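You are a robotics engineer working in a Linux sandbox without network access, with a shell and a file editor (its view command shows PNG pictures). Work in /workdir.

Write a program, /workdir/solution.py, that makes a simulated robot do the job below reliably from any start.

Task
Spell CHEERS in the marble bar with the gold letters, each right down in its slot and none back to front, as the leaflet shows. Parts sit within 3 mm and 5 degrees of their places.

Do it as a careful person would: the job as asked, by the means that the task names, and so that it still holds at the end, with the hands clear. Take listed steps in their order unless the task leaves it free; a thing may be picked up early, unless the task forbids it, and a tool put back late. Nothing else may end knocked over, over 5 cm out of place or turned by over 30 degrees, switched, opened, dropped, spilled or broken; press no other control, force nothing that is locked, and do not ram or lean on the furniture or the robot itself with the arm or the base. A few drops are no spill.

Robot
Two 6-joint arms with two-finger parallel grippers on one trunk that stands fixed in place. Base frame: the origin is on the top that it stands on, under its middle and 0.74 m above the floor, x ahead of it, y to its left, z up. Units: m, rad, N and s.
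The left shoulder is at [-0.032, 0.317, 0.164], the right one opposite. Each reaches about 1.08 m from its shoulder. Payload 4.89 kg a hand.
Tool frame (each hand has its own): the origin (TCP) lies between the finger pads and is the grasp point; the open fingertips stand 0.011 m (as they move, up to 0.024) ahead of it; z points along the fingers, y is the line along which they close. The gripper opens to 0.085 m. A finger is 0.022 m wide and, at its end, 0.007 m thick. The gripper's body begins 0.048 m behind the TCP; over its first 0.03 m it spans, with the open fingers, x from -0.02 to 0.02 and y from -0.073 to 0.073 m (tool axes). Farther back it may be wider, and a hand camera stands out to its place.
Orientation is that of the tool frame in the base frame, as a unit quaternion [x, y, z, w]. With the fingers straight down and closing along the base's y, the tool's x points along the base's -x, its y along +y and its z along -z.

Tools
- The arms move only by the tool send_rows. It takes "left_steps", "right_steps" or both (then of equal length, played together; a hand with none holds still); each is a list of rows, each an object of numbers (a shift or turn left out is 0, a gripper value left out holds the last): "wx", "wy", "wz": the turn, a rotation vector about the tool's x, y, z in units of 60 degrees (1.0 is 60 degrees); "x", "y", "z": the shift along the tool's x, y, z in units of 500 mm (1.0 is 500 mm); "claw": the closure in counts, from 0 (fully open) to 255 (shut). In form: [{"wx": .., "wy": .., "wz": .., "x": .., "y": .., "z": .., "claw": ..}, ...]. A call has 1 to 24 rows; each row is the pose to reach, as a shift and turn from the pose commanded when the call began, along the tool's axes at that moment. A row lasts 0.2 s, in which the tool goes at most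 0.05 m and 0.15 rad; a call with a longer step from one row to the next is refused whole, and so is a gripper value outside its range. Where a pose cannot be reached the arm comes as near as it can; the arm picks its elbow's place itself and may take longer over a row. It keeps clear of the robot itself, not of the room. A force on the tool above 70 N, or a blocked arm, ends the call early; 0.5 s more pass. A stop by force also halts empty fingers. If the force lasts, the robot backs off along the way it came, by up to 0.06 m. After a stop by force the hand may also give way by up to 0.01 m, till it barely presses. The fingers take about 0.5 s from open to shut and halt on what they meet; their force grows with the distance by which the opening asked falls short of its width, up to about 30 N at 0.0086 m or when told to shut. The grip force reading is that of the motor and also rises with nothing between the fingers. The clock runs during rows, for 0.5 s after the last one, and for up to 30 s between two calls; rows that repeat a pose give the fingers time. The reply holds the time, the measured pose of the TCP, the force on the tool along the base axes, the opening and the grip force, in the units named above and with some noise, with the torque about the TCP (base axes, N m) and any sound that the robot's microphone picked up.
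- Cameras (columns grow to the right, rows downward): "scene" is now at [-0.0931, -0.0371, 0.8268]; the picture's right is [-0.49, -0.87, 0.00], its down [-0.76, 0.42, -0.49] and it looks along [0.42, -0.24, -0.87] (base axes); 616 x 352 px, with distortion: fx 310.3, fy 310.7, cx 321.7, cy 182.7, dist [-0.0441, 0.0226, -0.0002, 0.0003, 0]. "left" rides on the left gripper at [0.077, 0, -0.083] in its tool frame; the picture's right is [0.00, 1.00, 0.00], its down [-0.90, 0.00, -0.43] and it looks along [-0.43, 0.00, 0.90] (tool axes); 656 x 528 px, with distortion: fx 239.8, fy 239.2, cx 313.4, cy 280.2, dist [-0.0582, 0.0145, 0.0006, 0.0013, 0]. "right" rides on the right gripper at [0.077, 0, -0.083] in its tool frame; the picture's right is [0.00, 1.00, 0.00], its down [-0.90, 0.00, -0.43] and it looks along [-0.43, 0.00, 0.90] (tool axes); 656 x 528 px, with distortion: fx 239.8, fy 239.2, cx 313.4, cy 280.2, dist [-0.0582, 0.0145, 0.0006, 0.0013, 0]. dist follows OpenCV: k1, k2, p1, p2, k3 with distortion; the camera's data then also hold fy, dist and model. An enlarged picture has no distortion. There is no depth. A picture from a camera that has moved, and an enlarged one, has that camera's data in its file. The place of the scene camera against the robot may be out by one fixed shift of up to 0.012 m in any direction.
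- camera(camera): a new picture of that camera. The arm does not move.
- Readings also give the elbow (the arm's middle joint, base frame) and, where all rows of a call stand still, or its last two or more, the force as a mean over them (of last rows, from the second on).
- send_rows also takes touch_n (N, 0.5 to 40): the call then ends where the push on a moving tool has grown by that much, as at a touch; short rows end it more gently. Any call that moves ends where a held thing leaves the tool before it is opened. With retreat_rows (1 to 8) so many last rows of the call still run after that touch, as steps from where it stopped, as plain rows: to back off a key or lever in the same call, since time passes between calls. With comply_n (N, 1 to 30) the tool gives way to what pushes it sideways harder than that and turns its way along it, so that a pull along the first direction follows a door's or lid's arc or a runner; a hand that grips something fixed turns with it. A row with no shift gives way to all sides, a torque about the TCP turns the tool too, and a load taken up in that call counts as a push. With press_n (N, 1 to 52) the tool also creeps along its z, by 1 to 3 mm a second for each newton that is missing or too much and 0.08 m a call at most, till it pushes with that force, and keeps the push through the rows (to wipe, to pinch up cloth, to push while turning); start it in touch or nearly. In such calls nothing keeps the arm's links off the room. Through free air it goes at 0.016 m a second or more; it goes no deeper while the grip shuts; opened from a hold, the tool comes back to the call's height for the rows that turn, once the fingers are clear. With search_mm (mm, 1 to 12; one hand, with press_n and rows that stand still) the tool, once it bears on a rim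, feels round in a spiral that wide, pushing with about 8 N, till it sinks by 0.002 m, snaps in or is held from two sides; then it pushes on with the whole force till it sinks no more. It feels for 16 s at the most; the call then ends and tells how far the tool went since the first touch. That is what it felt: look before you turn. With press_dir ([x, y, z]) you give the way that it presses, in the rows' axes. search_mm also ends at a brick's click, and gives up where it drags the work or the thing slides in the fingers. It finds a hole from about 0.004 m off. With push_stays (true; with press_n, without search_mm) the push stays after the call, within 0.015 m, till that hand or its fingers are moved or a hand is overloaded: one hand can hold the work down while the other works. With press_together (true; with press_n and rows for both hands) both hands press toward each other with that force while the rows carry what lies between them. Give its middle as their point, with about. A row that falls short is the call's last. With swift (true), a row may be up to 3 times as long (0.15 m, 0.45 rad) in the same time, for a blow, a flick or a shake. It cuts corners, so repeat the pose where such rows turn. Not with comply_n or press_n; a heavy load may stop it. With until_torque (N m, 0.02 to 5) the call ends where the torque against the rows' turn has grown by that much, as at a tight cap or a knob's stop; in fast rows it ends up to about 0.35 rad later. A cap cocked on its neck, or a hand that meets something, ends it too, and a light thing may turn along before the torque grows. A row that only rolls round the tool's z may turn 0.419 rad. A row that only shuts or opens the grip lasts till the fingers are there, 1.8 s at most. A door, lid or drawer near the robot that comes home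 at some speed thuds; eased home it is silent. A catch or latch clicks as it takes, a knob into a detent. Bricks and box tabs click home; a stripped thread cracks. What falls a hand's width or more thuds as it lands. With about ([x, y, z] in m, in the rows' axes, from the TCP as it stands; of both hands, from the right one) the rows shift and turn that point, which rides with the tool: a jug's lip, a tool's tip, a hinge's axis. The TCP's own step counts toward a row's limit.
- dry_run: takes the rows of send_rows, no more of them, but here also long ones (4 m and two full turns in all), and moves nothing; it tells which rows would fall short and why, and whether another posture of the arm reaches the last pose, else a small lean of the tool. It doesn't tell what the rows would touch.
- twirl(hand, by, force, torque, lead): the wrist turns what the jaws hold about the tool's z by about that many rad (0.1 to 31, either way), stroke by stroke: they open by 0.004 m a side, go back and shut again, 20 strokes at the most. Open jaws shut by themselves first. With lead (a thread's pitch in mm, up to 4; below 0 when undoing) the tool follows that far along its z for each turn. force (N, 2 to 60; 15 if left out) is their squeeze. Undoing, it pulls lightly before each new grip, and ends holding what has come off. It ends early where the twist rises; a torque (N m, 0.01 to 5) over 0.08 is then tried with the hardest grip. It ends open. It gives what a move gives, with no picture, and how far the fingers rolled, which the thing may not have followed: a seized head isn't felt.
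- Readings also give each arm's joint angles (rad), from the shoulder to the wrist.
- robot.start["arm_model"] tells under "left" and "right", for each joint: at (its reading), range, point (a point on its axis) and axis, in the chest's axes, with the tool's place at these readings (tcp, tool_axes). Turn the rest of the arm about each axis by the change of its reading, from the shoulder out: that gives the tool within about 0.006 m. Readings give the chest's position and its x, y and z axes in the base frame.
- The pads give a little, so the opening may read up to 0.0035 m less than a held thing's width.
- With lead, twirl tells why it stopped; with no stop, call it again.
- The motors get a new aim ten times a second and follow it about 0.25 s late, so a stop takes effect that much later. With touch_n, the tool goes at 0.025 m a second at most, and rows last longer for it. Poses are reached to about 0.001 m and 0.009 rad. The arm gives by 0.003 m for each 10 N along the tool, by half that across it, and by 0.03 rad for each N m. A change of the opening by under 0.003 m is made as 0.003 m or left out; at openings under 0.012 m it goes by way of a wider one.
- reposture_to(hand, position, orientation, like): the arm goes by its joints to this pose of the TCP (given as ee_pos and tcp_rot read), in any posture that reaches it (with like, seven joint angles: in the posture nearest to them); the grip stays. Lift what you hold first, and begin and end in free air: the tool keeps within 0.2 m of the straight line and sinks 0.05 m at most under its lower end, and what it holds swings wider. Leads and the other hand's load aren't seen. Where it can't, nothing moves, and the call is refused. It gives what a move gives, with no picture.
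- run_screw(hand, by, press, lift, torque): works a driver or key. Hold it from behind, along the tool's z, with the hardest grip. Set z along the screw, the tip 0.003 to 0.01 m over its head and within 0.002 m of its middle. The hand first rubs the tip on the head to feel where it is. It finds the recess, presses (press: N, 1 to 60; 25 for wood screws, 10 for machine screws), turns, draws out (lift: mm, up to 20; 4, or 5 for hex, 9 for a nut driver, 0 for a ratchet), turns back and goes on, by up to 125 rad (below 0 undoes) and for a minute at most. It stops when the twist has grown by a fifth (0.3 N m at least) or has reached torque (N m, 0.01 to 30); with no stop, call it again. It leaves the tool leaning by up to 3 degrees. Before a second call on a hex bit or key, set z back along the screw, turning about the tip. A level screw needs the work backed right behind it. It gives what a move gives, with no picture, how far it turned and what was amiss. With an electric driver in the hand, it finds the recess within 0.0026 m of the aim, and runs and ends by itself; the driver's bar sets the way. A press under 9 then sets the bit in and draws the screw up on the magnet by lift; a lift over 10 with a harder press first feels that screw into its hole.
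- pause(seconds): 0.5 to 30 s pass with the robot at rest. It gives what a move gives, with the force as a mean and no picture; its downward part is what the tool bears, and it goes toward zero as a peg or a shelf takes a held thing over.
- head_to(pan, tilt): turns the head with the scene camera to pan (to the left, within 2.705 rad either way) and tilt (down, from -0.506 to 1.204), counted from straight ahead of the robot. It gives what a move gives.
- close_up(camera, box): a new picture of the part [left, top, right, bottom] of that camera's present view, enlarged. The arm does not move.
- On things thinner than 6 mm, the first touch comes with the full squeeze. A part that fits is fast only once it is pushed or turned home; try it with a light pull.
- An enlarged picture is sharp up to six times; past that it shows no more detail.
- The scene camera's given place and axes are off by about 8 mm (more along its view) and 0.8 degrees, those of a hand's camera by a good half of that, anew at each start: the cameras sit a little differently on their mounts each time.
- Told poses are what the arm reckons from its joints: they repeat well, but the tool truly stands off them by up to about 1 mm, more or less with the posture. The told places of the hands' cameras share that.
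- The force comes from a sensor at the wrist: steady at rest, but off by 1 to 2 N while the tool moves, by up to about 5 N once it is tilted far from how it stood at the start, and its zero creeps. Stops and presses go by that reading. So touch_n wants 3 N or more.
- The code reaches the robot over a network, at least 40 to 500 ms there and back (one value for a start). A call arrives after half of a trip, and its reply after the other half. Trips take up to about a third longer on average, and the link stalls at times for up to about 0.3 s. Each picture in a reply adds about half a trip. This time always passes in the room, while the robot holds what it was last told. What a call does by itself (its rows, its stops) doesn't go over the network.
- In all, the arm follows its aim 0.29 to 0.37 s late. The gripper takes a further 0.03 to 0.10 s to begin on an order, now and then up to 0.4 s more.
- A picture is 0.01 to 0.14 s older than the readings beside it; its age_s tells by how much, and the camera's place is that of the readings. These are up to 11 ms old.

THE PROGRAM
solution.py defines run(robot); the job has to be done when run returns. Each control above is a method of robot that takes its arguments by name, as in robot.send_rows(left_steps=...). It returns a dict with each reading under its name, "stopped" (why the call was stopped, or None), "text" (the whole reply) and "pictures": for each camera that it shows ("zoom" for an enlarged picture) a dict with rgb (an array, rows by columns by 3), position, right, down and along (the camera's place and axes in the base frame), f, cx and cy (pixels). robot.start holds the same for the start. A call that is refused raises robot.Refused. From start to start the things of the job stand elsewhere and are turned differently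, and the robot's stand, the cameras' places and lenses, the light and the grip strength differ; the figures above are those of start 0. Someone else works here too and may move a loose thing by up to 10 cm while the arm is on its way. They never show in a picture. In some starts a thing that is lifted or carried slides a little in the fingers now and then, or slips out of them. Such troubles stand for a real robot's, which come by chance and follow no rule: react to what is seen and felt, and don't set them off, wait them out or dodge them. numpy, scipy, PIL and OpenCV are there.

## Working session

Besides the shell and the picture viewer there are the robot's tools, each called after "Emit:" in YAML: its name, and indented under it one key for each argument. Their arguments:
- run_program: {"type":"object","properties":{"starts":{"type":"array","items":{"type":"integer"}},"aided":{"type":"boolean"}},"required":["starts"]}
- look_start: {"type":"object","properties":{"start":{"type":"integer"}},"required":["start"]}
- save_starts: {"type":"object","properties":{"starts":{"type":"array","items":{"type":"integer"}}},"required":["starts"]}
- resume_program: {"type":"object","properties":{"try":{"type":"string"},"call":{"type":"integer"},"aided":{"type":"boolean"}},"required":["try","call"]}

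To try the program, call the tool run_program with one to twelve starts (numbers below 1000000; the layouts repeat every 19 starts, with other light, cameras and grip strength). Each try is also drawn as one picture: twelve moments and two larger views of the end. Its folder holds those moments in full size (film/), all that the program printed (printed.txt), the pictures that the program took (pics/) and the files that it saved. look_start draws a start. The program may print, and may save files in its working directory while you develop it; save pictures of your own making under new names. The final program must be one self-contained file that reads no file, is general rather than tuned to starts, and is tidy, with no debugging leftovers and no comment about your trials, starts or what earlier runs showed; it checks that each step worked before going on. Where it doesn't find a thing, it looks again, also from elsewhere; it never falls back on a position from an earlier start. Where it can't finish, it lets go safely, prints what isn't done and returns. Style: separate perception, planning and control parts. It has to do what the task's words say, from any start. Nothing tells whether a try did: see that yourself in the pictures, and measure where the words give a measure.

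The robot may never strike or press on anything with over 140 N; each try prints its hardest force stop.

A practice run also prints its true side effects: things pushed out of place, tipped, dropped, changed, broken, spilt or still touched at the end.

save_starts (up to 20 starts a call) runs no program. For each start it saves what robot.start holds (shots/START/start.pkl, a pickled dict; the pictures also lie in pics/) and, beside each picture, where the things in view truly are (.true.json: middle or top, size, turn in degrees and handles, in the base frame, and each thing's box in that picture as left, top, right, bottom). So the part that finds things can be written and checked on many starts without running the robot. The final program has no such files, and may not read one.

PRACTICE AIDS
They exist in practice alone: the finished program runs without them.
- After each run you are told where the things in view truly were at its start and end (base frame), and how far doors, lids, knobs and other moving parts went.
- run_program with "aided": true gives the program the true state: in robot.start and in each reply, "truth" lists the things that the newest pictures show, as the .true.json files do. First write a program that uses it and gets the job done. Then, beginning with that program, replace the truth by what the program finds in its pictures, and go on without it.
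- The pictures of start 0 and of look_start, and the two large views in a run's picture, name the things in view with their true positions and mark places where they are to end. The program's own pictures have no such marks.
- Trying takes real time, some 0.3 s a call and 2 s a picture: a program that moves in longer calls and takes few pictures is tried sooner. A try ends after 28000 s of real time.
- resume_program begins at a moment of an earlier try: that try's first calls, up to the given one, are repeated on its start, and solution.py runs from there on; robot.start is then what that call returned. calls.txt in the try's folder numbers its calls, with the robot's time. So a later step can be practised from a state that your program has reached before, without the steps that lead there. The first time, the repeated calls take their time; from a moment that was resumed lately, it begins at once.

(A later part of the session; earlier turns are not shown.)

```bash
cd /workdir && cat parts/40_control.py
```

```text
# ======================================================================
# Control
# ======================================================================

FREE, CARRYING, GENTLE = (0.04, 0.13), (0.025, 0.1), (0.008, 0.04)  # The most that a row shifts and turns.
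PARKING = {"left": 0.0, "right": -2.75}  # The way that an idle arm faces.
SLIDE = 0.025                # The room that is left for a carried letter to slide down in the fingers.
HOVER = TAB_LENGTH + 0.015   # The height over its slot at which a letter is lined up.
BESIDE = ((0, 0.056, 0.045), (0.04, 0.056, 0.045), (0, 0.075, 0.045), (0, 0.04, 0.14))  # Where it waits before that.
SEARCH = (0, -0.0015, 0.0015, 0, -0.003, 0.003)  # How far to the side of where it was seen a slot is tried.
ATTEMPTS = 15


class Link:
    """The robot, and its latest readings."""

    def __init__(self, robot):
        self.robot = robot
        self.readings = dict(robot.start)

    def call(self, name, **arguments):
        try:
            reply = getattr(self.robot, name)(**arguments)
        except self.robot.Refused as refusal:
            raise Trouble(f"the robot refused {name}: {refusal}") from refusal
        self.readings.update(reply)
        return reply


def claw_row(opening):
    return {"claw": round(np.interp(opening, (0, 0.018, 0.0356, 0.0525, WIDEST), (255, 200, 150, 100, 0)))}


class Arm:
    """One arm with its gripper and its camera."""

    def __init__(self, link, side):
        start = link.robot.start
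        self.link, self.side = link, side
        chest = pose(np.array(start["chest axes"]).T, start["chest position"])
        self.chain = Chain(start["arm_model"][side], chest, PARKING[side])
        self.partner = None
        self.camera = Camera(start["pictures"][side])
        self.pinched = None  # The width that the fingers are shut on.
        self.letter = None   # What it holds,
        self.hold = None     # and that letter's pose in the tool's frame.

    def reading(self, name):
        return np.array(self.link.readings[f"{self.side}_{name}"], float)

    @property
    def tool(self):
        return pose(Rotation.from_quat(self.reading("tcp_rot")).as_matrix(), self.reading("ee_pos"))

    @property
    def joints(self):
        return self.reading("joint angles")[self.chain.used]

    @property
    def opening(self):
        return float(self.reading("gripper_width"))

    @property
    def posture(self):
        return Posture(self.chain, self.joints, self.tool, self.opening)

    def load(self, slide=SLIDE):
        """Points on the held letter in the tool's frame, as it is and as it may slide."""
        if self.letter is None:
            return None
        skin = apply(self.hold, self.letter.shape.skin)
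        return np.vstack([skin, skin[::2] + (0, 0, slide)])

    def follow_letter(self):
        """Keep the held letter's pose up to date, and notice if it is gone."""
        letter = self.letter
        if letter is None:
            return
        letter.pose = self.tool @ self.hold
        if self.opening < self.pinched - 0.006:
            self.letter = None
            letter.pose = pose(None, letter.middle * (1, 1, 0)) @ pose(rot_x(np.pi / 2))
            raise Trouble(f"the letter {letter.shape.name} slipped out of the fingers")

    def _rows(self, poses):
        tool, vector, rows = self.tool, np.zeros(3), []
        for place in poses:
            short = rotation_between(tool, place)
            long = short * (1 - 2 * np.pi / max(np.linalg.norm(short), 1e-9))
            vector = min(short, long, key=lambda way: np.linalg.norm(way - vector))
            row = np.r_[apply(inverse(tool), place[:3, 3]) / 0.5, vector / (np.pi / 3)]
            rows.append(dict(zip(("x", "y", "z", "wx", "wy", "wz"), map(float, row))))
        return rows

    def _send(self, rows, **options):
        """Send rows; returns why they were stopped, if they were."""
        stopped = self.link.call("send_rows", **{f"{self.side}_steps": rows}, **options)["stopped"]
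        self.follow_letter()
        self.partner.follow_letter()
        return stopped

    def _play(self, waypoints, pace, **options):
        steps = steps_along(self.tool, waypoints, *pace) + waypoints[-1:]
        for first in range(0, len(steps), 24):
            stopped = self._send(self._rows(steps[first:first + 24]), **options)
            if stopped:
                return stopped
        return None

    def move(self, waypoints, pace=None):
        stopped = self._play(waypoints, pace or (FREE if self.letter is None else CARRYING))
        if stopped or gap(self.tool, waypoints[-1])[0] > 0.01:
            raise Trouble(f"the {self.side} arm did not get there: {stopped or 'out of reach'}")

    def settle(self, goal):
        """Go to a near pose, and take out what the arm misses it by."""
        for _ in range(3):
            distance, angle = gap(self.tool, goal)
            if distance < 0.0003 and angle < 0.004:
                return
            self.move([goal], (0.015, 0.06))

    def feel(self, goal, force):
        """Go slowly towards a pose; returns whether the hand met something on the way."""
        return self._play([goal], (0.005, 0.04), touch_n=force) is not None

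    def press_down(self, force):
        """Push down, and give way to the sides."""
        down = [float(part) for part in -self.tool[2, :3]]
        self._send([{"x": 0.0}] * 8, press_n=force, press_dir=down, comply_n=2)

    def open_to(self, opening):
        """Open the fingers; a grip is eased first, so that they do not spring apart."""
        ease = [claw_row(self.opening - 0.001)] * 2 if self.pinched else []
        self.letter = self.pinched = None
        self._send(ease + [claw_row(opening)] * 2)

    def pinch(self, width):
        """Squeeze with the full force, and check that something of this width is between the fingers."""
        self.pinched = width
        self._send([claw_row(width - 0.01 if width > 0.022 else 0)] * 3)
        if abs(self.opening - width) > 0.004:
            raise Trouble(f"the fingers shut to {self.opening:.3f} m instead of {width:.3f} m")

    def withdraw(self):
        self.move([self.tool @ shift(z=-APPROACH)], (0.015, 0.06))

    def travel(self, room, goal, detours=(), onward=()):
        """Go to a pose by a clear way that the robot allows, as it does the onward poses; returns whether it went."""
        ways = routes(room, self.tool, self.joints, goal, self.opening, self.load(), detours)
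        for waypoints in itertools.islice(ways, 6):
            rows = self._rows([*waypoints, *onward])
            verdict = self.link.call("dry_run", **{f"{self.side}_steps": rows})["text"]
            if "fall short" not in verdict:
                self.move(waypoints)
                return True
            if "no clear posture" in verdict:
                break
        return False

    def _view(self, picture):
        view = View(picture, self.camera)
        view.discount(np.vstack([self.posture.limbs[:25], self.partner.posture.limbs[:-2],
                                 self.chain.column(), self.partner.chain.column()]), LIMB_RADIUS + 0.015)
        hands = np.vstack([self.posture.hand, self.partner.posture.hand])
        view.discount(hands[np.linalg.norm(hands - view.pose[:3, 3], axis=1) > 0.065], 0.007)
        return view

    def look(self):
        return self._view(self.link.call("camera", camera=self.side)["pictures"][self.side])

    def look_closely(self, wide, points):
        """An enlarged picture of the part of a view that shows these points."""
        pixels = np.clip(wide.project(points), 0, wide.size)
        low, high = pixels.min(axis=0), pixels.max(axis=0)
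        half = np.clip(((high - low) / wide.size).max() * 0.55, 1 / 12, 1 / 2) * wide.size
        middle = np.clip((low + high) / 2, half, wide.size - half)
        box = [int(value) for value in np.r_[middle - half, middle + half]]
        view = self._view(self.link.call("close_up", camera=self.side, box=box)["pictures"]["zoom"])
        view.told_pose[:3, 3] = wide.told_pose[:3, 3]
        return view


def letter_bounds(place, margin):
    half = np.array([FOOT_HALF, THICKNESS / 2]) + margin
    return apply(place, box_points((*-half, -TAB_LENGTH - margin), (*half, LETTER_HEIGHT + margin), 1.0))


class Job:
    """The steps of spelling the word."""

    def __init__(self, robot):
        link = Link(robot)
        self.arms = [Arm(link, side) for side in ("left", "right")]
        self.arms[0].partner, self.arms[1].partner = self.arms[::-1]
        self.scene = Scene([arm.chain for arm in self.arms])
        self.tried = []  # The poses in which the present letter has been pinched, pushed or held out.

    # ------------------------------------------------------------ the arms

    def room(self, arm):
        return self.scene.room(arm.chain, arm.partner.posture, without=arm.letter)

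    def park(self, arm):
        """Fold the arm out of the way: at its parking place, or else as near to it as it can turn."""
        chain = arm.chain
        for azimuth in np.linspace(PARKING[arm.side], arm.joints[0] * chain.axes[0, 2], 6):
            goal = chain.forward(chain.facing(azimuth))[0]
            if gap(arm.tool, goal)[0] < 0.02 or arm.travel(self.room(arm), goal):
                return
        raise Trouble(f"the {arm.side} arm has no clear way to its parking place")

    def use(self, arm):
        """Get an arm ready to work alone."""
        self.park(arm.partner)
        if not arm.camera.calibrated:
            self.calibrate(arm, [])

    def look_from(self, arm, viewpoints, points=None):
        """A view from the first of these poses that the arm can go to and that shows the points, or None."""
        room = self.room(arm)
        for goal in viewpoints:
            if (room.allows([goal], arm.opening, 0.012, arm.load())
                    and (points is None or room.in_sight(goal, points)) and arm.travel(room, goal)):
                return arm.look()
        return None

    def put_down(self, arm):
        """Lower the held letter to the table, between the bar and the rack, and let it go there."""
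        scene = self.scene
        along, across, _ = apply(inverse(scene.row), arm.letter.middle)
        above = shift(z=0.02 - apply(arm.tool, arm.load())[:, 2].min()) @ arm.tool
        for x in sorted(np.linspace(-0.5, 0.1, 7) * scene.row_length, key=lambda x: abs(x - along)):
            if arm.travel(self.room(arm), shift(*scene.row[:3, :3] @ (x - along, -0.07 - across, 0)) @ above):
                break
        arm.feel(shift(z=-0.005 - apply(arm.tool, arm.load(0))[:, 2].min()) @ arm.tool, 4)
        arm.open_to(arm.opening + 0.012)
        arm.withdraw()

    def stand_clear(self, arm):
        """Open an empty hand that is shut, and draw it back from whatever it is close to."""
        if arm.pinched:
            arm.open_to(max(arm.opening + 0.005, 0.02))
        if self.room(arm).clearance(arm.tool, arm.joints, arm.opening) < 0.01:
            arm.withdraw()

    def back_off(self):
        """Let go of everything safely, draw the hands back and park them."""
        empty = sorted((arm for arm in self.arms if arm.letter is None), key=lambda arm: -arm.tool[2, 3])
        laden = [arm for arm in self.arms if arm.letter is not None]
        for step, arm in [*itertools.product((self.stand_clear, self.park), empty),
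                          *itertools.product((self.put_down, self.park), laden)]:
            with reported():
                step(arm)

    # ---------------------------------------------------------- the survey

    def survey(self):
        """Find the bar and the row of letters from above, and calibrate the first camera."""
        scene, arm = self.scene, self.arms[0]
        for hand in self.arms:
            hand.move([at_height(hand.tool, max(hand.tool[2, 3], HEADROOM + 0.05))])
        self.park(arm.partner)
        views, row = [], None
        for x, y in ((0.33, -0.25), (0.17, -0.25), (0.25, 0.05), (0.25, -0.38), (0.45, 0.0), (0.45, -0.3)):
            views += filter(None, [self.look_from(arm, [viewpoint(np.array([x, y, 0]), HEADROOM + 0.13, 0)])])
            scene.bar, row = (find_bar(views, scene.free), find_row(views)) if views else (None, None)
            if scene.bar is not None and row is not None:
                break
        else:
            raise Trouble("the bar or the letters could not be found")
        scene.row, scene.row_length = row
        views = self.calibrate(arm, views)
        scene.row, scene.row_length = find_row(views) or row

    def calibrate(self, arm, views):
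        """Look at the slots from several sides to learn how the camera sits on the hand."""
        scene = self.scene
        for attempt in range(3):
            if attempt or not views:
                views = [self.locate_bar(arm)]
            targets = [slot_pose(scene.bar, index)[:3, 3] for index in sorted(scene.free, key=lambda k: abs(k - 2.4))]
            for yaw, lean in ((1.4, 0.0), (0.0, 0.45), (-1.4, 0.0)):
                views += filter(None, [self.look_from(arm, (viewpoint(target, distance, yaw, lean)
                                                            for distance in (0.24, 0.3) for target in targets))])
            scene.bar, _ = fit_bar(views, scene.bar, scene.free, calibrate=True)
            if len(views) > 2 and all(max(fit_bar([view], scene.bar, scene.free)[1].values()) > 0.7 for view in views):
                arm.camera.calibrated = True
                return views
            arm.camera.mount_error = np.eye(4)
        raise Trouble(f"the {arm.side} camera could not be calibrated")

    def read_rack(self):
        """Look at the faces of the letters in the rack, and tell which is which."""
        scene = self.scene
        views = []
        for arm, shares in zip(self.arms, ((-0.33, 0, 0.33), (0.36, 0.15, -0.2))):
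            self.use(arm)
            for share in shares:
                part = scene.row @ shift(x=share * scene.row_length)
                points = apply(part, box_points((-0.1, 0, 0), (0.1, 0, LETTER_HEIGHT), 0.1))
                wide = self.look_from(arm, face_viewpoints(part, (0.27, 0.36)), points)
                if wide is not None:
                    views += [wide, arm.look_closely(wide, points)]
            places = letter_places(views, scene.row, scene.row_length) if views else []
            read = [recognise(views, place, STANDING) for place in places]
            names = [letter.shape.name for letter, share, lead in read if share > 0.6 and lead > 0.04]
            if all(names.count(name) >= WORD.count(name) for name in WORD):
                scene.letters = [letter for letter, _, _ in read]
                return
        raise Trouble("not all of the word's letters were seen in the rack")

    # ------------------------------------------------------------- the bar

    def track_bar(self, view, needed):
        """Refit the bar in a view; returns whether the needed slot is still where it was, or nearly."""
< truncated lines 319-335 >
...eturn view
        raise Trouble("the bar could not be found")

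    def fetch_bar(self):
        """Slide the bar to where the hands reach all of its free slots, or as near to there as it will go."""
        for _ in range(5):
            if bar_lies_well(self.scene) or not self.drag_bar():
                return

    def drag_bar(self):
        """Put a finger in a slot and one beside the bar, and draw it along; returns whether there was a way to."""
        scene = self.scene
        for arm, (index, grip, poses) in itertools.product(self.arms, bar_drags(scene)):
            path = [place @ grip.pose for place in [poses[0] @ shift(z=APPROACH), *poses]]
            if arm.letter is None and scene.room(arm.chain, with_bar=False).allows(path, grip.opening, 0.003):
                self.use(arm)
                arm.open_to(grip.opening)
                if arm.travel(self.room(arm), path[0], onward=path[1:2]):
                    break
        else:
            return False
        if self.track_bar(arm.look(), index):
            goal = scene.bar @ grip.pose
            arm.settle(shift(z=0.012) @ goal)
            arm.feel(goal, 6)
            if arm.tool[2, 3] < goal[2, 3] + 0.0025:
                arm.move([place @ inverse(poses[0]) @ arm.tool for place in poses[1:]], GENTLE)
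                scene.move_bar(poses[-1])
            arm.withdraw()
        self.locate_bar(arm)
        return True

    # ------------------------------------------------- picking a letter up

    def find(self, letter):
        """Look for a letter that is no longer where it was: first round its last place, then along the rack."""
        scene = self.scene
        lane = [apply(scene.row, (share * scene.row_length, -0.08, 0)) for share in (0, -0.45, 0.45)]
        for target in np.array([letter.middle, *lane]) * (1, 1, 0):
            arm = min(self.arms, key=lambda arm: abs(np.linalg.norm(arm.chain.base - target) - 0.45))
            self.use(arm)
            points = box_points(target - (0.03, 0.03, 0), target + (0.03, 0.03, 0), 0.06)
            views = list(filter(None, (self.look_from(arm, side, points) for side in viewpoints_round(target))))
            bar = find_bar(views, scene.free)
            if bar is not None:
                scene.move_bar(bar)
            views = [view.blank_out(scene.others(letter)) for view in views]
            for middle in gold_lumps(views, target)[:3] if len(views) > 1 else []:
                place, evidence = find_loose(views, letter.shape, middle)
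                if evidence > 0.5:
                    letter.pose = place
                    return
        raise Trouble(f"the letter {letter.shape.name} could not be found")

    def approach(self, arm, letter, grip):
        """Bring the open hand before a grip on the letter; returns whether there was a way."""
        goal = letter.pose @ grip.pose
        arm.open_to(grip.opening)
        return arm.travel(self.room(arm), goal @ shift(z=-APPROACH), onward=[goal])

    def close_on(self, arm, letter, grip):
        """Look at the letter from before the grip, then go in and pinch it."""
        floor = floor_under(letter.pose)
        views = [arm.look().blank_out(self.scene.others(letter))]
        letter.pose = fit_letter(views, letter.shape, letter.pose, SEEN_EDGE_ON if grip.width == THICKNESS else LYING, floor)
        if overlap(views, letter.shape, letter.pose, floor)[1] < 0.4:
            raise Trouble(f"the letter {letter.shape.name} is not where it was")
        goal = letter.pose @ grip.pose
        arm.settle(goal @ shift(z=-0.05))
        if not arm.feel(goal, 6):
            arm.settle(goal)
        elif gap(arm.tool, goal)[0] > 0.004:
            raise Trouble(f"the fingers met something beside the letter {letter.shape.name}")
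        arm.pinch(grip.width)

    def pick_up(self, letter, ways):
        """Pinch and lift the letter in the first of these ways that is open and not yet tried.

        Returns the arm and the way's purpose, or None twice.
        """
        for chain, grip, purpose in ways:
            arm = self.arms[self.scene.chains.index(chain)]
            if self.untried(letter.pose @ grip.pose):
                self.use(arm)
                if self.approach(arm, letter, grip):
                    self.tried.append(letter.pose @ grip.pose)
                    self.close_on(arm, letter, grip)
                    arm.letter, arm.hold = letter, inverse(arm.tool) @ letter.pose
                    arm.move([shift(z=0.024) @ arm.tool], GENTLE)
                    arm.move([shift(z=0.028) @ arm.tool])
                    return arm, purpose
        return None, None

    def untried(self, place):
        return all(np.any(np.greater(gap(place, earlier), (0.005, 0.15))) for earlier in self.tried)

    def lay_straight(self, letter):
        """Lay an awkwardly lying letter along the bar; returns whether there was a way to pinch it."""
        arm, places = self.pick_up(letter, ways_to_lay(self.scene, letter))
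        if arm is None:
            return False
        for goal in (place @ inverse(arm.hold) for place in places):
            if arm.travel(self.room(arm), shift(z=APPROACH) @ goal, onward=[goal]):
                break
        else:
            raise Trouble(f"there is no clear way to lay the letter {letter.shape.name} down")
        arm.move([shift(z=SLIDE) @ goal], GENTLE)
        arm.feel(goal, 4)
        arm.open_to(arm.opening + 0.012)
        arm.withdraw()
        return True

    def shove(self, letter):
        """Push a letter that cannot be pinched out into the open; returns whether there was a way to."""
        ways = (way for way in shoves(self.scene, letter) if self.untried(way[1]))
        for chain, start, end in itertools.islice(ways, 30):
            arm = self.arms[self.scene.chains.index(chain)]
            self.use(arm)
            arm.open_to(0)
            if arm.travel(self.room(arm), start @ shift(z=-APPROACH), onward=[start, end]):
                self.tried.append(start)
                arm.feel(start, 4)
                first = arm.tool
                arm.feel(at_height(end, first[2, 3]), 8)
                letter.pose = shift(*(arm.tool - first)[:3, 3]) @ letter.pose
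                arm.withdraw()
                return True
        return False

    def hand_over(self, giver, slot):
        """Hold the letter out to the other hand, which takes it by the top; returns that arm."""
        scene, letter, taker = self.scene, giver.letter, giver.partner
        for _ in range(3):
            self.park(taker)
            places = itertools.islice(filter(self.untried, meetings(scene, giver.chain, letter, giver.hold, slot)), 12)
            place = next((each for each in places if giver.travel(self.room(giver), each @ inverse(giver.hold))), None)
            if place is None:
                break
            self.tried.append(place)
            sides = (self.look_from(taker, side, letter.middle[None]) for side in viewpoints_round(letter.middle))
            self.measure_hold(giver, [*itertools.islice(filter(None, sides), 3), giver.look()])
            room = scene.room(taker.chain, giver.posture, letter)
            for grip in taking_grips(scene, taker.chain, letter, slot):
                if can_pinch(room, letter.pose, grip) and self.approach(taker, letter, grip):
                    self.close_on(taker, letter, grip)
                    giver.open_to(giver.opening + 0.012)
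                    taker.letter, taker.hold = letter, inverse(grip.pose)
                    giver.withdraw()
                    self.park(giver)
                    return taker
        raise Trouble("the hands found no way to meet")

    # ------------------------------------------------- putting a letter in

    def measure_hold(self, arm, views, floor=-1.0):
        letter = arm.letter
        views = [view.blank_out(self.scene.others(letter)) for view in views]
        hold, share = find_in_hand(views, letter.shape, arm.tool, arm.hold, floor)
        if share < 0.6:
            raise Trouble(f"the letter {letter.shape.name} could not be made out in the fingers")
        arm.hold, letter.pose = hold, arm.tool @ hold

    def bring(self, arm, index):
        """Carry the letter to beside its slot, and measure both there; returns the other hand's view of them."""
        scene = self.scene
        for _ in range(3):
            slot = slot_pose(scene.bar, index)
            beside = [slot @ shift(*offset) @ inverse(arm.hold) for offset in BESIDE]
            if not any(arm.travel(self.room(arm), goal, lanes(scene.row, arm.tool, goal)) for goal in beside):
                raise Trouble("there is no clear way to the slot")
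            own = arm.look()
            if self.track_bar(own, index):
                break
            self.locate_bar(arm)
            self.fetch_bar()
            self.use(arm)
        else:
            raise Trouble("the slot could not be seen")
        points = np.vstack([letter_bounds(place, 0)[::2] for place in (arm.letter.pose, slot)])
        seated = slot @ inverse(arm.hold)
        joints = arm.chain.solve(seated, arm.joints)
        if joints is None:
            raise Trouble(f"the letter {arm.letter.shape.name} cannot be turned upright as it is held")
        room = scene.room(arm.partner.chain, Posture(arm.chain, joints, seated, arm.opening))
        watch = self.look_from(arm.partner, (goal for goal in face_viewpoints(slot @ pose(rot_z(np.pi)), (0.42, 0.48, 0.36))
                                             if room.allows([goal], arm.partner.opening, 0.012)), points)
        if watch is None:
            raise Trouble("the other hand cannot see the slot")
        self.measure_hold(arm, [arm.look_closely(own, letter_bounds(arm.letter.pose, 0.012)),
                                arm.partner.look_closely(watch, letter_bounds(arm.letter.pose, 0.025))])
        return watch

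    def look_at_slot(self, watcher, watch, index):
        slot = slot_pose(self.scene.bar, index)
        return watcher.look_closely(watch, np.vstack([letter_bounds(slot @ shift(z=z), 0.008) for z in (0.008, HOVER)]))

    def line_up(self, arm, watch, index):
        """Hold the letter upright just over its slot; returns whether the other hand's camera finds it so."""
        scene = self.scene
        slot = slot_pose(scene.bar, index)
        aside = apply(inverse(slot), arm.letter.pose[:3, 3])[:2]
        upright, over = (slot @ shift(*offset, HOVER) @ inverse(arm.hold) for offset in (aside, (0, 0)))
        if not self.room(arm).allows(steps_between(upright, over, 0.01, 0.1), arm.opening, 0.0, arm.load(0), arm.joints):
            raise Trouble(f"there is no room to put the letter {arm.letter.shape.name} in as it is held")
        arm.move([upright])
        if arm.feel(over, 6):
            arm.move([upright @ shift(z=-0.02)], GENTLE)
        view = self.look_at_slot(arm.partner, watch, index)
        bar, seen = fit_bar([view], scene.bar, [index])
        if seen[index] > 0.4:  # Both hands are to take the slot for one and the same point.
            for each in (view, watch):
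                each.told_pose[:3, 3] += (slot - slot_pose(bar, index))[:3, 3]
        self.measure_hold(arm, [view])
        distance, angle = gap(arm.letter.pose, slot @ shift(z=HOVER))
        return distance < 0.006 and angle < 0.06

    def lower(self, arm, watch, index):
        """Lower the lined-up letter into its slot; returns whether it went right down, or else draws it out again."""
        slot = slot_pose(self.scene.bar, index)
        arm.settle(slot @ shift(z=TAB_LENGTH + 0.005) @ inverse(arm.hold))
        arm.feel(slot @ shift(z=-0.004) @ inverse(arm.hold), 5)
        if arm.letter.pose[2, 3] > slot[2, 3] + 0.0015:
            arm.press_down(8)
        self.measure_hold(arm, [self.look_at_slot(arm.partner, watch, index)], slot[2, 3])
        distance, angle = gap(arm.letter.pose, slot)
        if distance < 0.004 and angle < 0.07:
            return True
        arm.move([shift(z=slot[2, 3] + HOVER - arm.letter.pose[2, 3]) @ arm.tool], GENTLE)
        return False

    def put_in(self, arm, index):
        """Put the held letter into its slot, let go, and check how it sits."""
        letter = arm.letter
        watch = self.bring(arm, index)
        bar = self.scene.bar
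        for aside in SEARCH:
            self.scene.move_bar(bar @ shift(y=aside))
            if any(self.line_up(arm, watch, index) for _ in range(3)) and self.lower(arm, watch, index):
                break
        else:
            raise Trouble(f"the letter {letter.shape.name} would not go into its slot")
        arm.open_to(THICKNESS + 0.016)
        arm.withdraw()
        slot = slot_pose(self.scene.bar, index)
        seen, share, _ = recognise([self.look_at_slot(arm.partner, watch, index)], slot, SEATED)
        distance, angle = gap(seen.pose, slot)
        if seen.shape is not letter.shape or share < 0.7 or distance > 0.0025 or angle > 0.06:
            raise Trouble(f"the letter {letter.shape.name} does not sit well")
        letter.pose = slot
        self.scene.spelt[index] = letter

    # ------------------------------------------------------------ the word

    def set_letter(self, index):
        """Put the right letter into a slot; after a mishap, look for it and try again."""
        scene = self.scene
        spare = [letter for letter in scene.letters if letter not in scene.spelt.values()]
        letter = min((letter for letter in spare if letter.shape.name == WORD[index]),
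                     key=lambda letter: gap(letter.pose, slot_pose(scene.bar, index))[0])
        self.tried = []
        for attempt in range(ATTEMPTS):
            if attempt:
                self.back_off()
                self.find(letter)
            with reported():
                self.fetch_bar()
                slot = slot_pose(scene.bar, index)
                arm, direct = self.pick_up(letter, ways_to_take(scene, letter, slot))
                if arm is not None:
                    return self.put_in(arm if direct else self.hand_over(arm, slot), index)
                if not (self.lay_straight(letter) or self.shove(letter)):
                    break
        raise Trouble(f"the letter {letter.shape.name} could not be got into its slot")

    def spell(self):
        self.survey()
        self.fetch_bar()
        self.read_rack()
        for arm in self.arms:
            self.use(arm)
        for index in range(len(WORD)):
            with reported():
                self.set_letter(index)
            if index not in self.scene.spelt:
                self.back_off()

    def finish(self):
        """Leave the hands empty and clear, and say what is not done."""
        self.back_off()
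        for index in self.scene.free:
            print(f"Not done: the letter {WORD[index]} is not in slot {index + 1}.")


def run(robot):
    job = Job(robot)
    with reported():
        job.spell()
    job.finish()
```

```bash
cd /workdir && cat parts/00_head.py parts/10_shapes.py | cut -c1-200; cat dev/t20.py dev/sc.py
```

```text
"""Spell CHEERS in the marble bar with the gold letters.

The file has five parts: geometry, the shapes of the things, perception,
planning and control.  Lengths are in metres, angles in radians, and a pose
is a 4 x 4 matrix in the base frame unless its name says otherwise.
"""
import collections
import contextlib
import functools
import itertools

import cv2
import numpy as np
from scipy import ndimage
from scipy.optimize import least_squares
from scipy.spatial.distance import cdist
from scipy.spatial.transform import Rotation

WORD = "CHEERS"


class Trouble(Exception):
    """A step did not work; the text says why."""


@contextlib.contextmanager
def reported():
    """Say what went wrong in a block, and go on after it."""
    try:
        yield
    except Trouble as trouble:
        print(f"Trouble: {trouble}.")


# ======================================================================
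# Geometry
# ======================================================================

UP = np.array([0.0, 0.0, 1.0])


def pose(rotation=None, position=(0, 0, 0)):
    matrix = np.eye(4)
    if rotation is not None:
        matrix[:3, :3] = rotation
    matrix[:3, 3] = position
    return matrix


def turn(vector):
    return cv2.Rodrigues(np.asarray(vector, float))[0]


def rot_x(angle):
    return turn([angle, 0, 0])


def rot_y(angle):
    return turn([0, angle, 0])


def rot_z(angle):
    return turn([0, 0, angle])


def shift(x=0.0, y=0.0, z=0.0):
    return pose(None, (x, y, z))


def nudge(six):
    """The pose made of a shift (three numbers) and a rotation vector (three more)."""
    return pose(turn(six[3:6]), six[:3])


def inverse(matrix):
    return pose(matrix[:3, :3].T, -matrix[:3, :3].T @ matrix[:3, 3])


def apply(matrix, points):
    return np.asarray(points, float) @ matrix[:3, :3].T + matrix[:3, 3]


def unit(vector):
    return np.asarray(vector, float) / np.linalg.norm(vector)


def heading(matrix):
    return np.arctan2(matrix[1, 0], matrix[0, 0])


def wrap(angle):
    return (angle + np.pi) % (2 * np.pi) - np.pi


def rotation_between(first, second):
    return Rotation.from_matrix(first[:3, :3].T @ second[:3, :3]).as_rotvec()


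def gap(first, second):
    """Distance and angle between two poses."""
    return (np.linalg.norm(first[:3, 3] - second[:3, 3]),
            np.linalg.norm(rotation_between(first, second)))


def at_height(matrix, height):
    return shift(z=height - matrix[2, 3]) @ matrix


def box_points(low, high, spacing):
    sides = [np.linspace(a, b, int(np.ceil((b - a) / spacing)) + 1) for a, b in zip(low, high)]
    return np.stack(np.meshgrid(*sides, indexing="ij"), axis=-1).reshape(-1, 3)


def steps_between(start, end, length, angle):
    """Evenly spaced poses after start, up to end."""
    vector = rotation_between(start, end)
    travel = end[:3, 3] - start[:3, 3]
    count = int(np.ceil(max(np.linalg.norm(travel) / length, np.linalg.norm(vector) / angle, 1e-6)))
    return [pose(start[:3, :3] @ turn(vector * k / count), start[:3, 3] + travel * k / count)
            for k in range(1, count + 1)]


def steps_along(start, waypoints, length, angle):
    steps = []
    for waypoint in waypoints:
        steps += steps_between(steps[-1] if steps else start, waypoint, length, angle)
    return steps


# ======================================================================
# Shapes of the things
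# ======================================================================
# A letter's frame has its origin under the middle of the foot, x in the
# reading direction and z up.  The bar's frame has its origin in the middle
# of its top, x in the reading direction and z up.

THICKNESS = 0.014
STROKE = 0.012
LETTER_HEIGHT = 0.079
FOOT_HALF, FOOT_HEIGHT = 0.028, 0.007
TAB_HALF, TAB_LENGTH, TAB_CHAMFER = 0.012, 0.018, 0.002

BAR_SIZE = np.array([0.41, 0.07, 0.028])
SLOT_SIZE = np.array([0.025, 0.015])
SLOT_PITCH, SLOT_BEVEL = 0.066, 0.001
SLOT_PLACES = (np.arange(len(WORD)) - (len(WORD) - 1) / 2) * SLOT_PITCH

RACK_HEIGHT, RACK_WIDTH = 0.024, 0.044


def arc(x, z, half_width, half_height, start, end):
    angles = np.radians(np.linspace(start, end, 40))
    return list(zip(x + half_width * np.cos(angles), z + half_height * np.sin(angles)))


STEM = [(-0.02, 0.005), (-0.02, 0.079)]
GLYPHS = {  # The middle lines of the strokes.  O and T are the set's spare letters.
    "C": [arc(0.002, 0.042, 0.022, 0.031, 45, 315)],
    "H": [STEM, [(0.02, 0.005), (0.02, 0.079)], [(-0.02, 0.042), (0.02, 0.042)]],
    "E": [STEM, [(-0.02, 0.011), (0.024, 0.011)], [(-0.02, 0.042), (0.016, 0.042)],
          [(-0.02, 0.073), (0.024, 0.073)]],
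    "R": [STEM, [(-0.02, 0.073)] + arc(0.002, 0.056, 0.017, 0.017, 90, -90) + [(-0.02, 0.039)],
          [(0.0, 0.039), (0.0195, 0.005)]],
    "S": [arc(0, 0.0575, 0.019, 0.0155, 20, 270) + arc(0, 0.0265, 0.02, 0.0155, 90, -160)[1:]],
    "O": [arc(0, 0.042, 0.02, 0.031, 0, 370)],
    "T": [[(0, 0.005), (0, 0.079)], [(-0.025, 0.073), (0.025, 0.073)]],
}


class Shape:
    """A letter's body: its glyph, foot and tab, drawn out to the thickness."""

    GRID = 0.0001
    CORNER = np.array([-0.06, -0.05])

    def __init__(self, name):
        self.name = name
        drawing = self._draw(GLYPHS[name])
        contours = cv2.findContours(drawing, cv2.RETR_LIST, cv2.CHAIN_APPROX_NONE)[0]
        self.rings = [cv2.approxPolyDP(contour, 1.5, True)[:, 0] * self.GRID + self.CORNER
                      for contour in contours if len(contour) > 50]
        self.field = self.GRID * (cv2.distanceTransform(1 - drawing, cv2.DIST_L2, 5)
                                  - cv2.distanceTransform(drawing, cv2.DIST_L2, 5))
        self.symmetric = (drawing[:, 1:] != drawing[:, :0:-1]).sum() < 0.02 * drawing.sum()
        # The outline's corners on the front and on the back, and which corner follows which.
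        self.corners = np.array([np.insert(np.vstack(self.rings), 1, y, axis=1)
                                 for y in (-THICKNESS / 2, THICKNESS / 2)])
        self.ring_ends = np.cumsum([len(ring) for ring in self.rings])
        self.following = np.concatenate([np.roll(np.arange(end - len(ring), end), -1)
                                         for ring, end in zip(self.rings, self.ring_ends)])
        self.edge_points, self.edge_directions = self._edges()
        self.skin = self.edge_points[::5]
        core = box_points((-FOOT_HALF, 0, -TAB_LENGTH), (FOOT_HALF, 0, LETTER_HEIGHT), 0.005)
        self.core = core[self.distance(core) < -0.001]

    def _draw(self, strokes):
        drawing = np.zeros((1600, 1200), np.uint8)
        side = [(TAB_HALF - TAB_CHAMFER, -TAB_LENGTH), (TAB_HALF, TAB_CHAMFER - TAB_LENGTH),
                (TAB_HALF, 0), (FOOT_HALF, 0), (FOOT_HALF, FOOT_HEIGHT)]
        patches = [np.array(side + [(-x, z) for x, z in side[::-1]])]
        for line in map(np.array, strokes):
            along = np.diff(line, axis=0)
            along /= np.linalg.norm(along, axis=1)[:, None]
            along = np.vstack([along[:1], along]) + np.vstack([along, along[-1:]])
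            across = along[:, ::-1] * [1, -1] / np.linalg.norm(along, axis=1)[:, None] * STROKE / 2
            patches += [np.vstack([(line + across)[k:k + 2], (line - across)[k:k + 2][::-1]])
                        for k in range(len(line) - 1)]
        for patch in patches:
            cv2.fillPoly(drawing, [np.rint((patch - self.CORNER) / self.GRID).astype(np.int32)], 1)
        return drawing

    def _edges(self):
        """Points along every edge of the body, and the edge's direction at each."""
        points, directions = [], []
        for ring in self.rings:
            for start, end in zip(ring, np.roll(ring, -1, axis=0)):
                count = max(1, round(np.linalg.norm(end - start) / 0.002))
                (dx, dz) = unit(end - start)
                for x, z in start + np.outer((np.arange(count) + 0.5) / count, end - start):
                    points += [(x, y, z) for y in (-THICKNESS / 2, THICKNESS / 2)]
                    directions += [(dx, 0, dz)] * 2
                points += [(start[0], y, start[1]) for y in np.linspace(-0.3, 0.3, 4) * THICKNESS]
                directions += [(0, 1, 0)] * 4
        return np.array(points), np.array(directions, float)

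    def distance(self, points):
        """How far points, given in the letter's frame, are outside its body."""
        cell = (points[:, ::2] - self.CORNER) / self.GRID
        inside = np.clip(cell, 0, np.array(self.field.shape[::-1]) - 1).astype(int)
        flat = self.field[inside[:, 1], inside[:, 0]] + np.abs(cell - inside).max(axis=1) * self.GRID
        return np.maximum(flat, np.abs(points[:, 1]) - THICKNESS / 2)


SHAPES = {name: Shape(name) for name in GLYPHS}


class Letter:
    """One of the gold letters, and where it was last seen."""

    def __init__(self, shape, place):
        self.shape = shape
        self.pose = place

    @property
    def middle(self):
        return apply(self.pose, (0, 0, 0.035))


def floor_under(place):
    """The height below which a letter at rest is hidden: an upright one may have its tab in a socket."""
    return place[2, 3] if place[2, 2] > 0.9 else -1.0


def slot_pose(bar, index):
    return bar @ shift(x=SLOT_PLACES[index])
exec(open('/workdir/dev/sc.py').read())
def poses(n,seed):
    rng=np.random.default_rng(seed)
    while n:
        ix=rng.integers(2);y0=rng.choice([-.024,-.074]);L=setup(y0,(.124,-.086,-89),ix)
        p=pose(rot_z(rng.uniform(0,6.3)),(rng.uniform(.15,.27),rng.uniform(-.62,-.33),.007))@pose(rot_x(rng.choice([-1,1])*np.pi/2))@shift(z=-.03)
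        sk=apply(p,L.shape.skin)
        if block_distance([sc.bar_block(),sc.rack_block()],sk)<0 or base_distance(sc.chains,sk)<-.02: continue
        L.pose=p;n-=1;yield ix,y0,L
res=[]
for ix,y0,L in poses(int(sys.argv[2]),int(sys.argv[1])):
    t=time.time();slot=slot_pose(sc.bar,ix);s='%s %.3f %s %.0f:'%(L.shape.name,y0,np.round(L.middle[:2]*1000),np.degrees(heading(L.pose)));ok=False
    for k in range(6):
        a=next(ways_to_take(sc,L,slot),None)
        if a: s+=' take '+NAME[a[0]];ok=True;break
        b=next(ways_to_lay(sc,L),None)
        if b: s+=' lay '+NAME[b[0]];ok=True;break
        c=next(shoves(sc,L),None)
        if not c: s+=' STUCK';break
        d=(c[2]-c[1])[:3,3];d-=.005*unit(d);L.pose=shift(*d)@L.pose;s+=' %s%s'%(NAME[c[0]][0],np.round(d[:2]*1000))
    print(s,'%.0fs'%(time.time()-t),flush=True);res.append(ok)
print(np.mean(res))
exec(open('/workdir/dev/lib.py').read())
st=pickle.load(open('/workdir/shots/12/start.pkl','rb'))
class R: start=st
j=Job(R());sc=j.scene;LC,RC=sc.chains
NAME={LC:'left',RC:'right'}
ORDER=[6,7,0,4,2,1]
def setup(y0=-.024,bar=(.1487,-.0868,-89.2),done=0):
    sc.bar=pose(rot_z(np.radians(bar[2])),(*bar[:2],.028));sc.row=pose(rot_z(-np.pi/2),(.29,y0-3.5*.076,.024));sc.row_length=.592
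    sc.letters=[Letter(SHAPES[n],pose(rot_z(np.pi/2 if k in(1,4) else -np.pi/2),(.29,y0-.076*k,.024))) for k,n in enumerate('ESRTEOCH')];sc.spelt={}
    for k in range(done): sc.spelt[k]=sc.letters[ORDER[k]];sc.spelt[k].pose=slot_pose(sc.bar,k)
    return sc.letters[ORDER[done]]
def why(room,tool,opening,load=None,joints=None):
    joints=room.chain.solve(tool,joints)
    if joints is None: return 'noIK'
    own,other=Posture(room.chain,joints,tool,opening),room.other
    points=own.hand if load is None else np.vstack([own.hand,apply(tool,load)])
    return 'base %.3f limbs %.3f self %.3f oh %.3f pts %.3f floor %.3f limbs %.3f hands %.3f'%(base_distance(sc.chains,points)+.005,cdist(own.limbs,other.limbs).min()-.13,cdist(own.hand[::3],np.vstack([own.limbs[:13],other.limbs])).min()-.087,cdist(other.hand[::3],own.limbs).min()-.087,block_distance(room.blocks,points),points[:,2].min(),block_distance(room.blocks,own.limbs)-.06,cdist(points[::3],other.hand[::3]).min()-.01)
```

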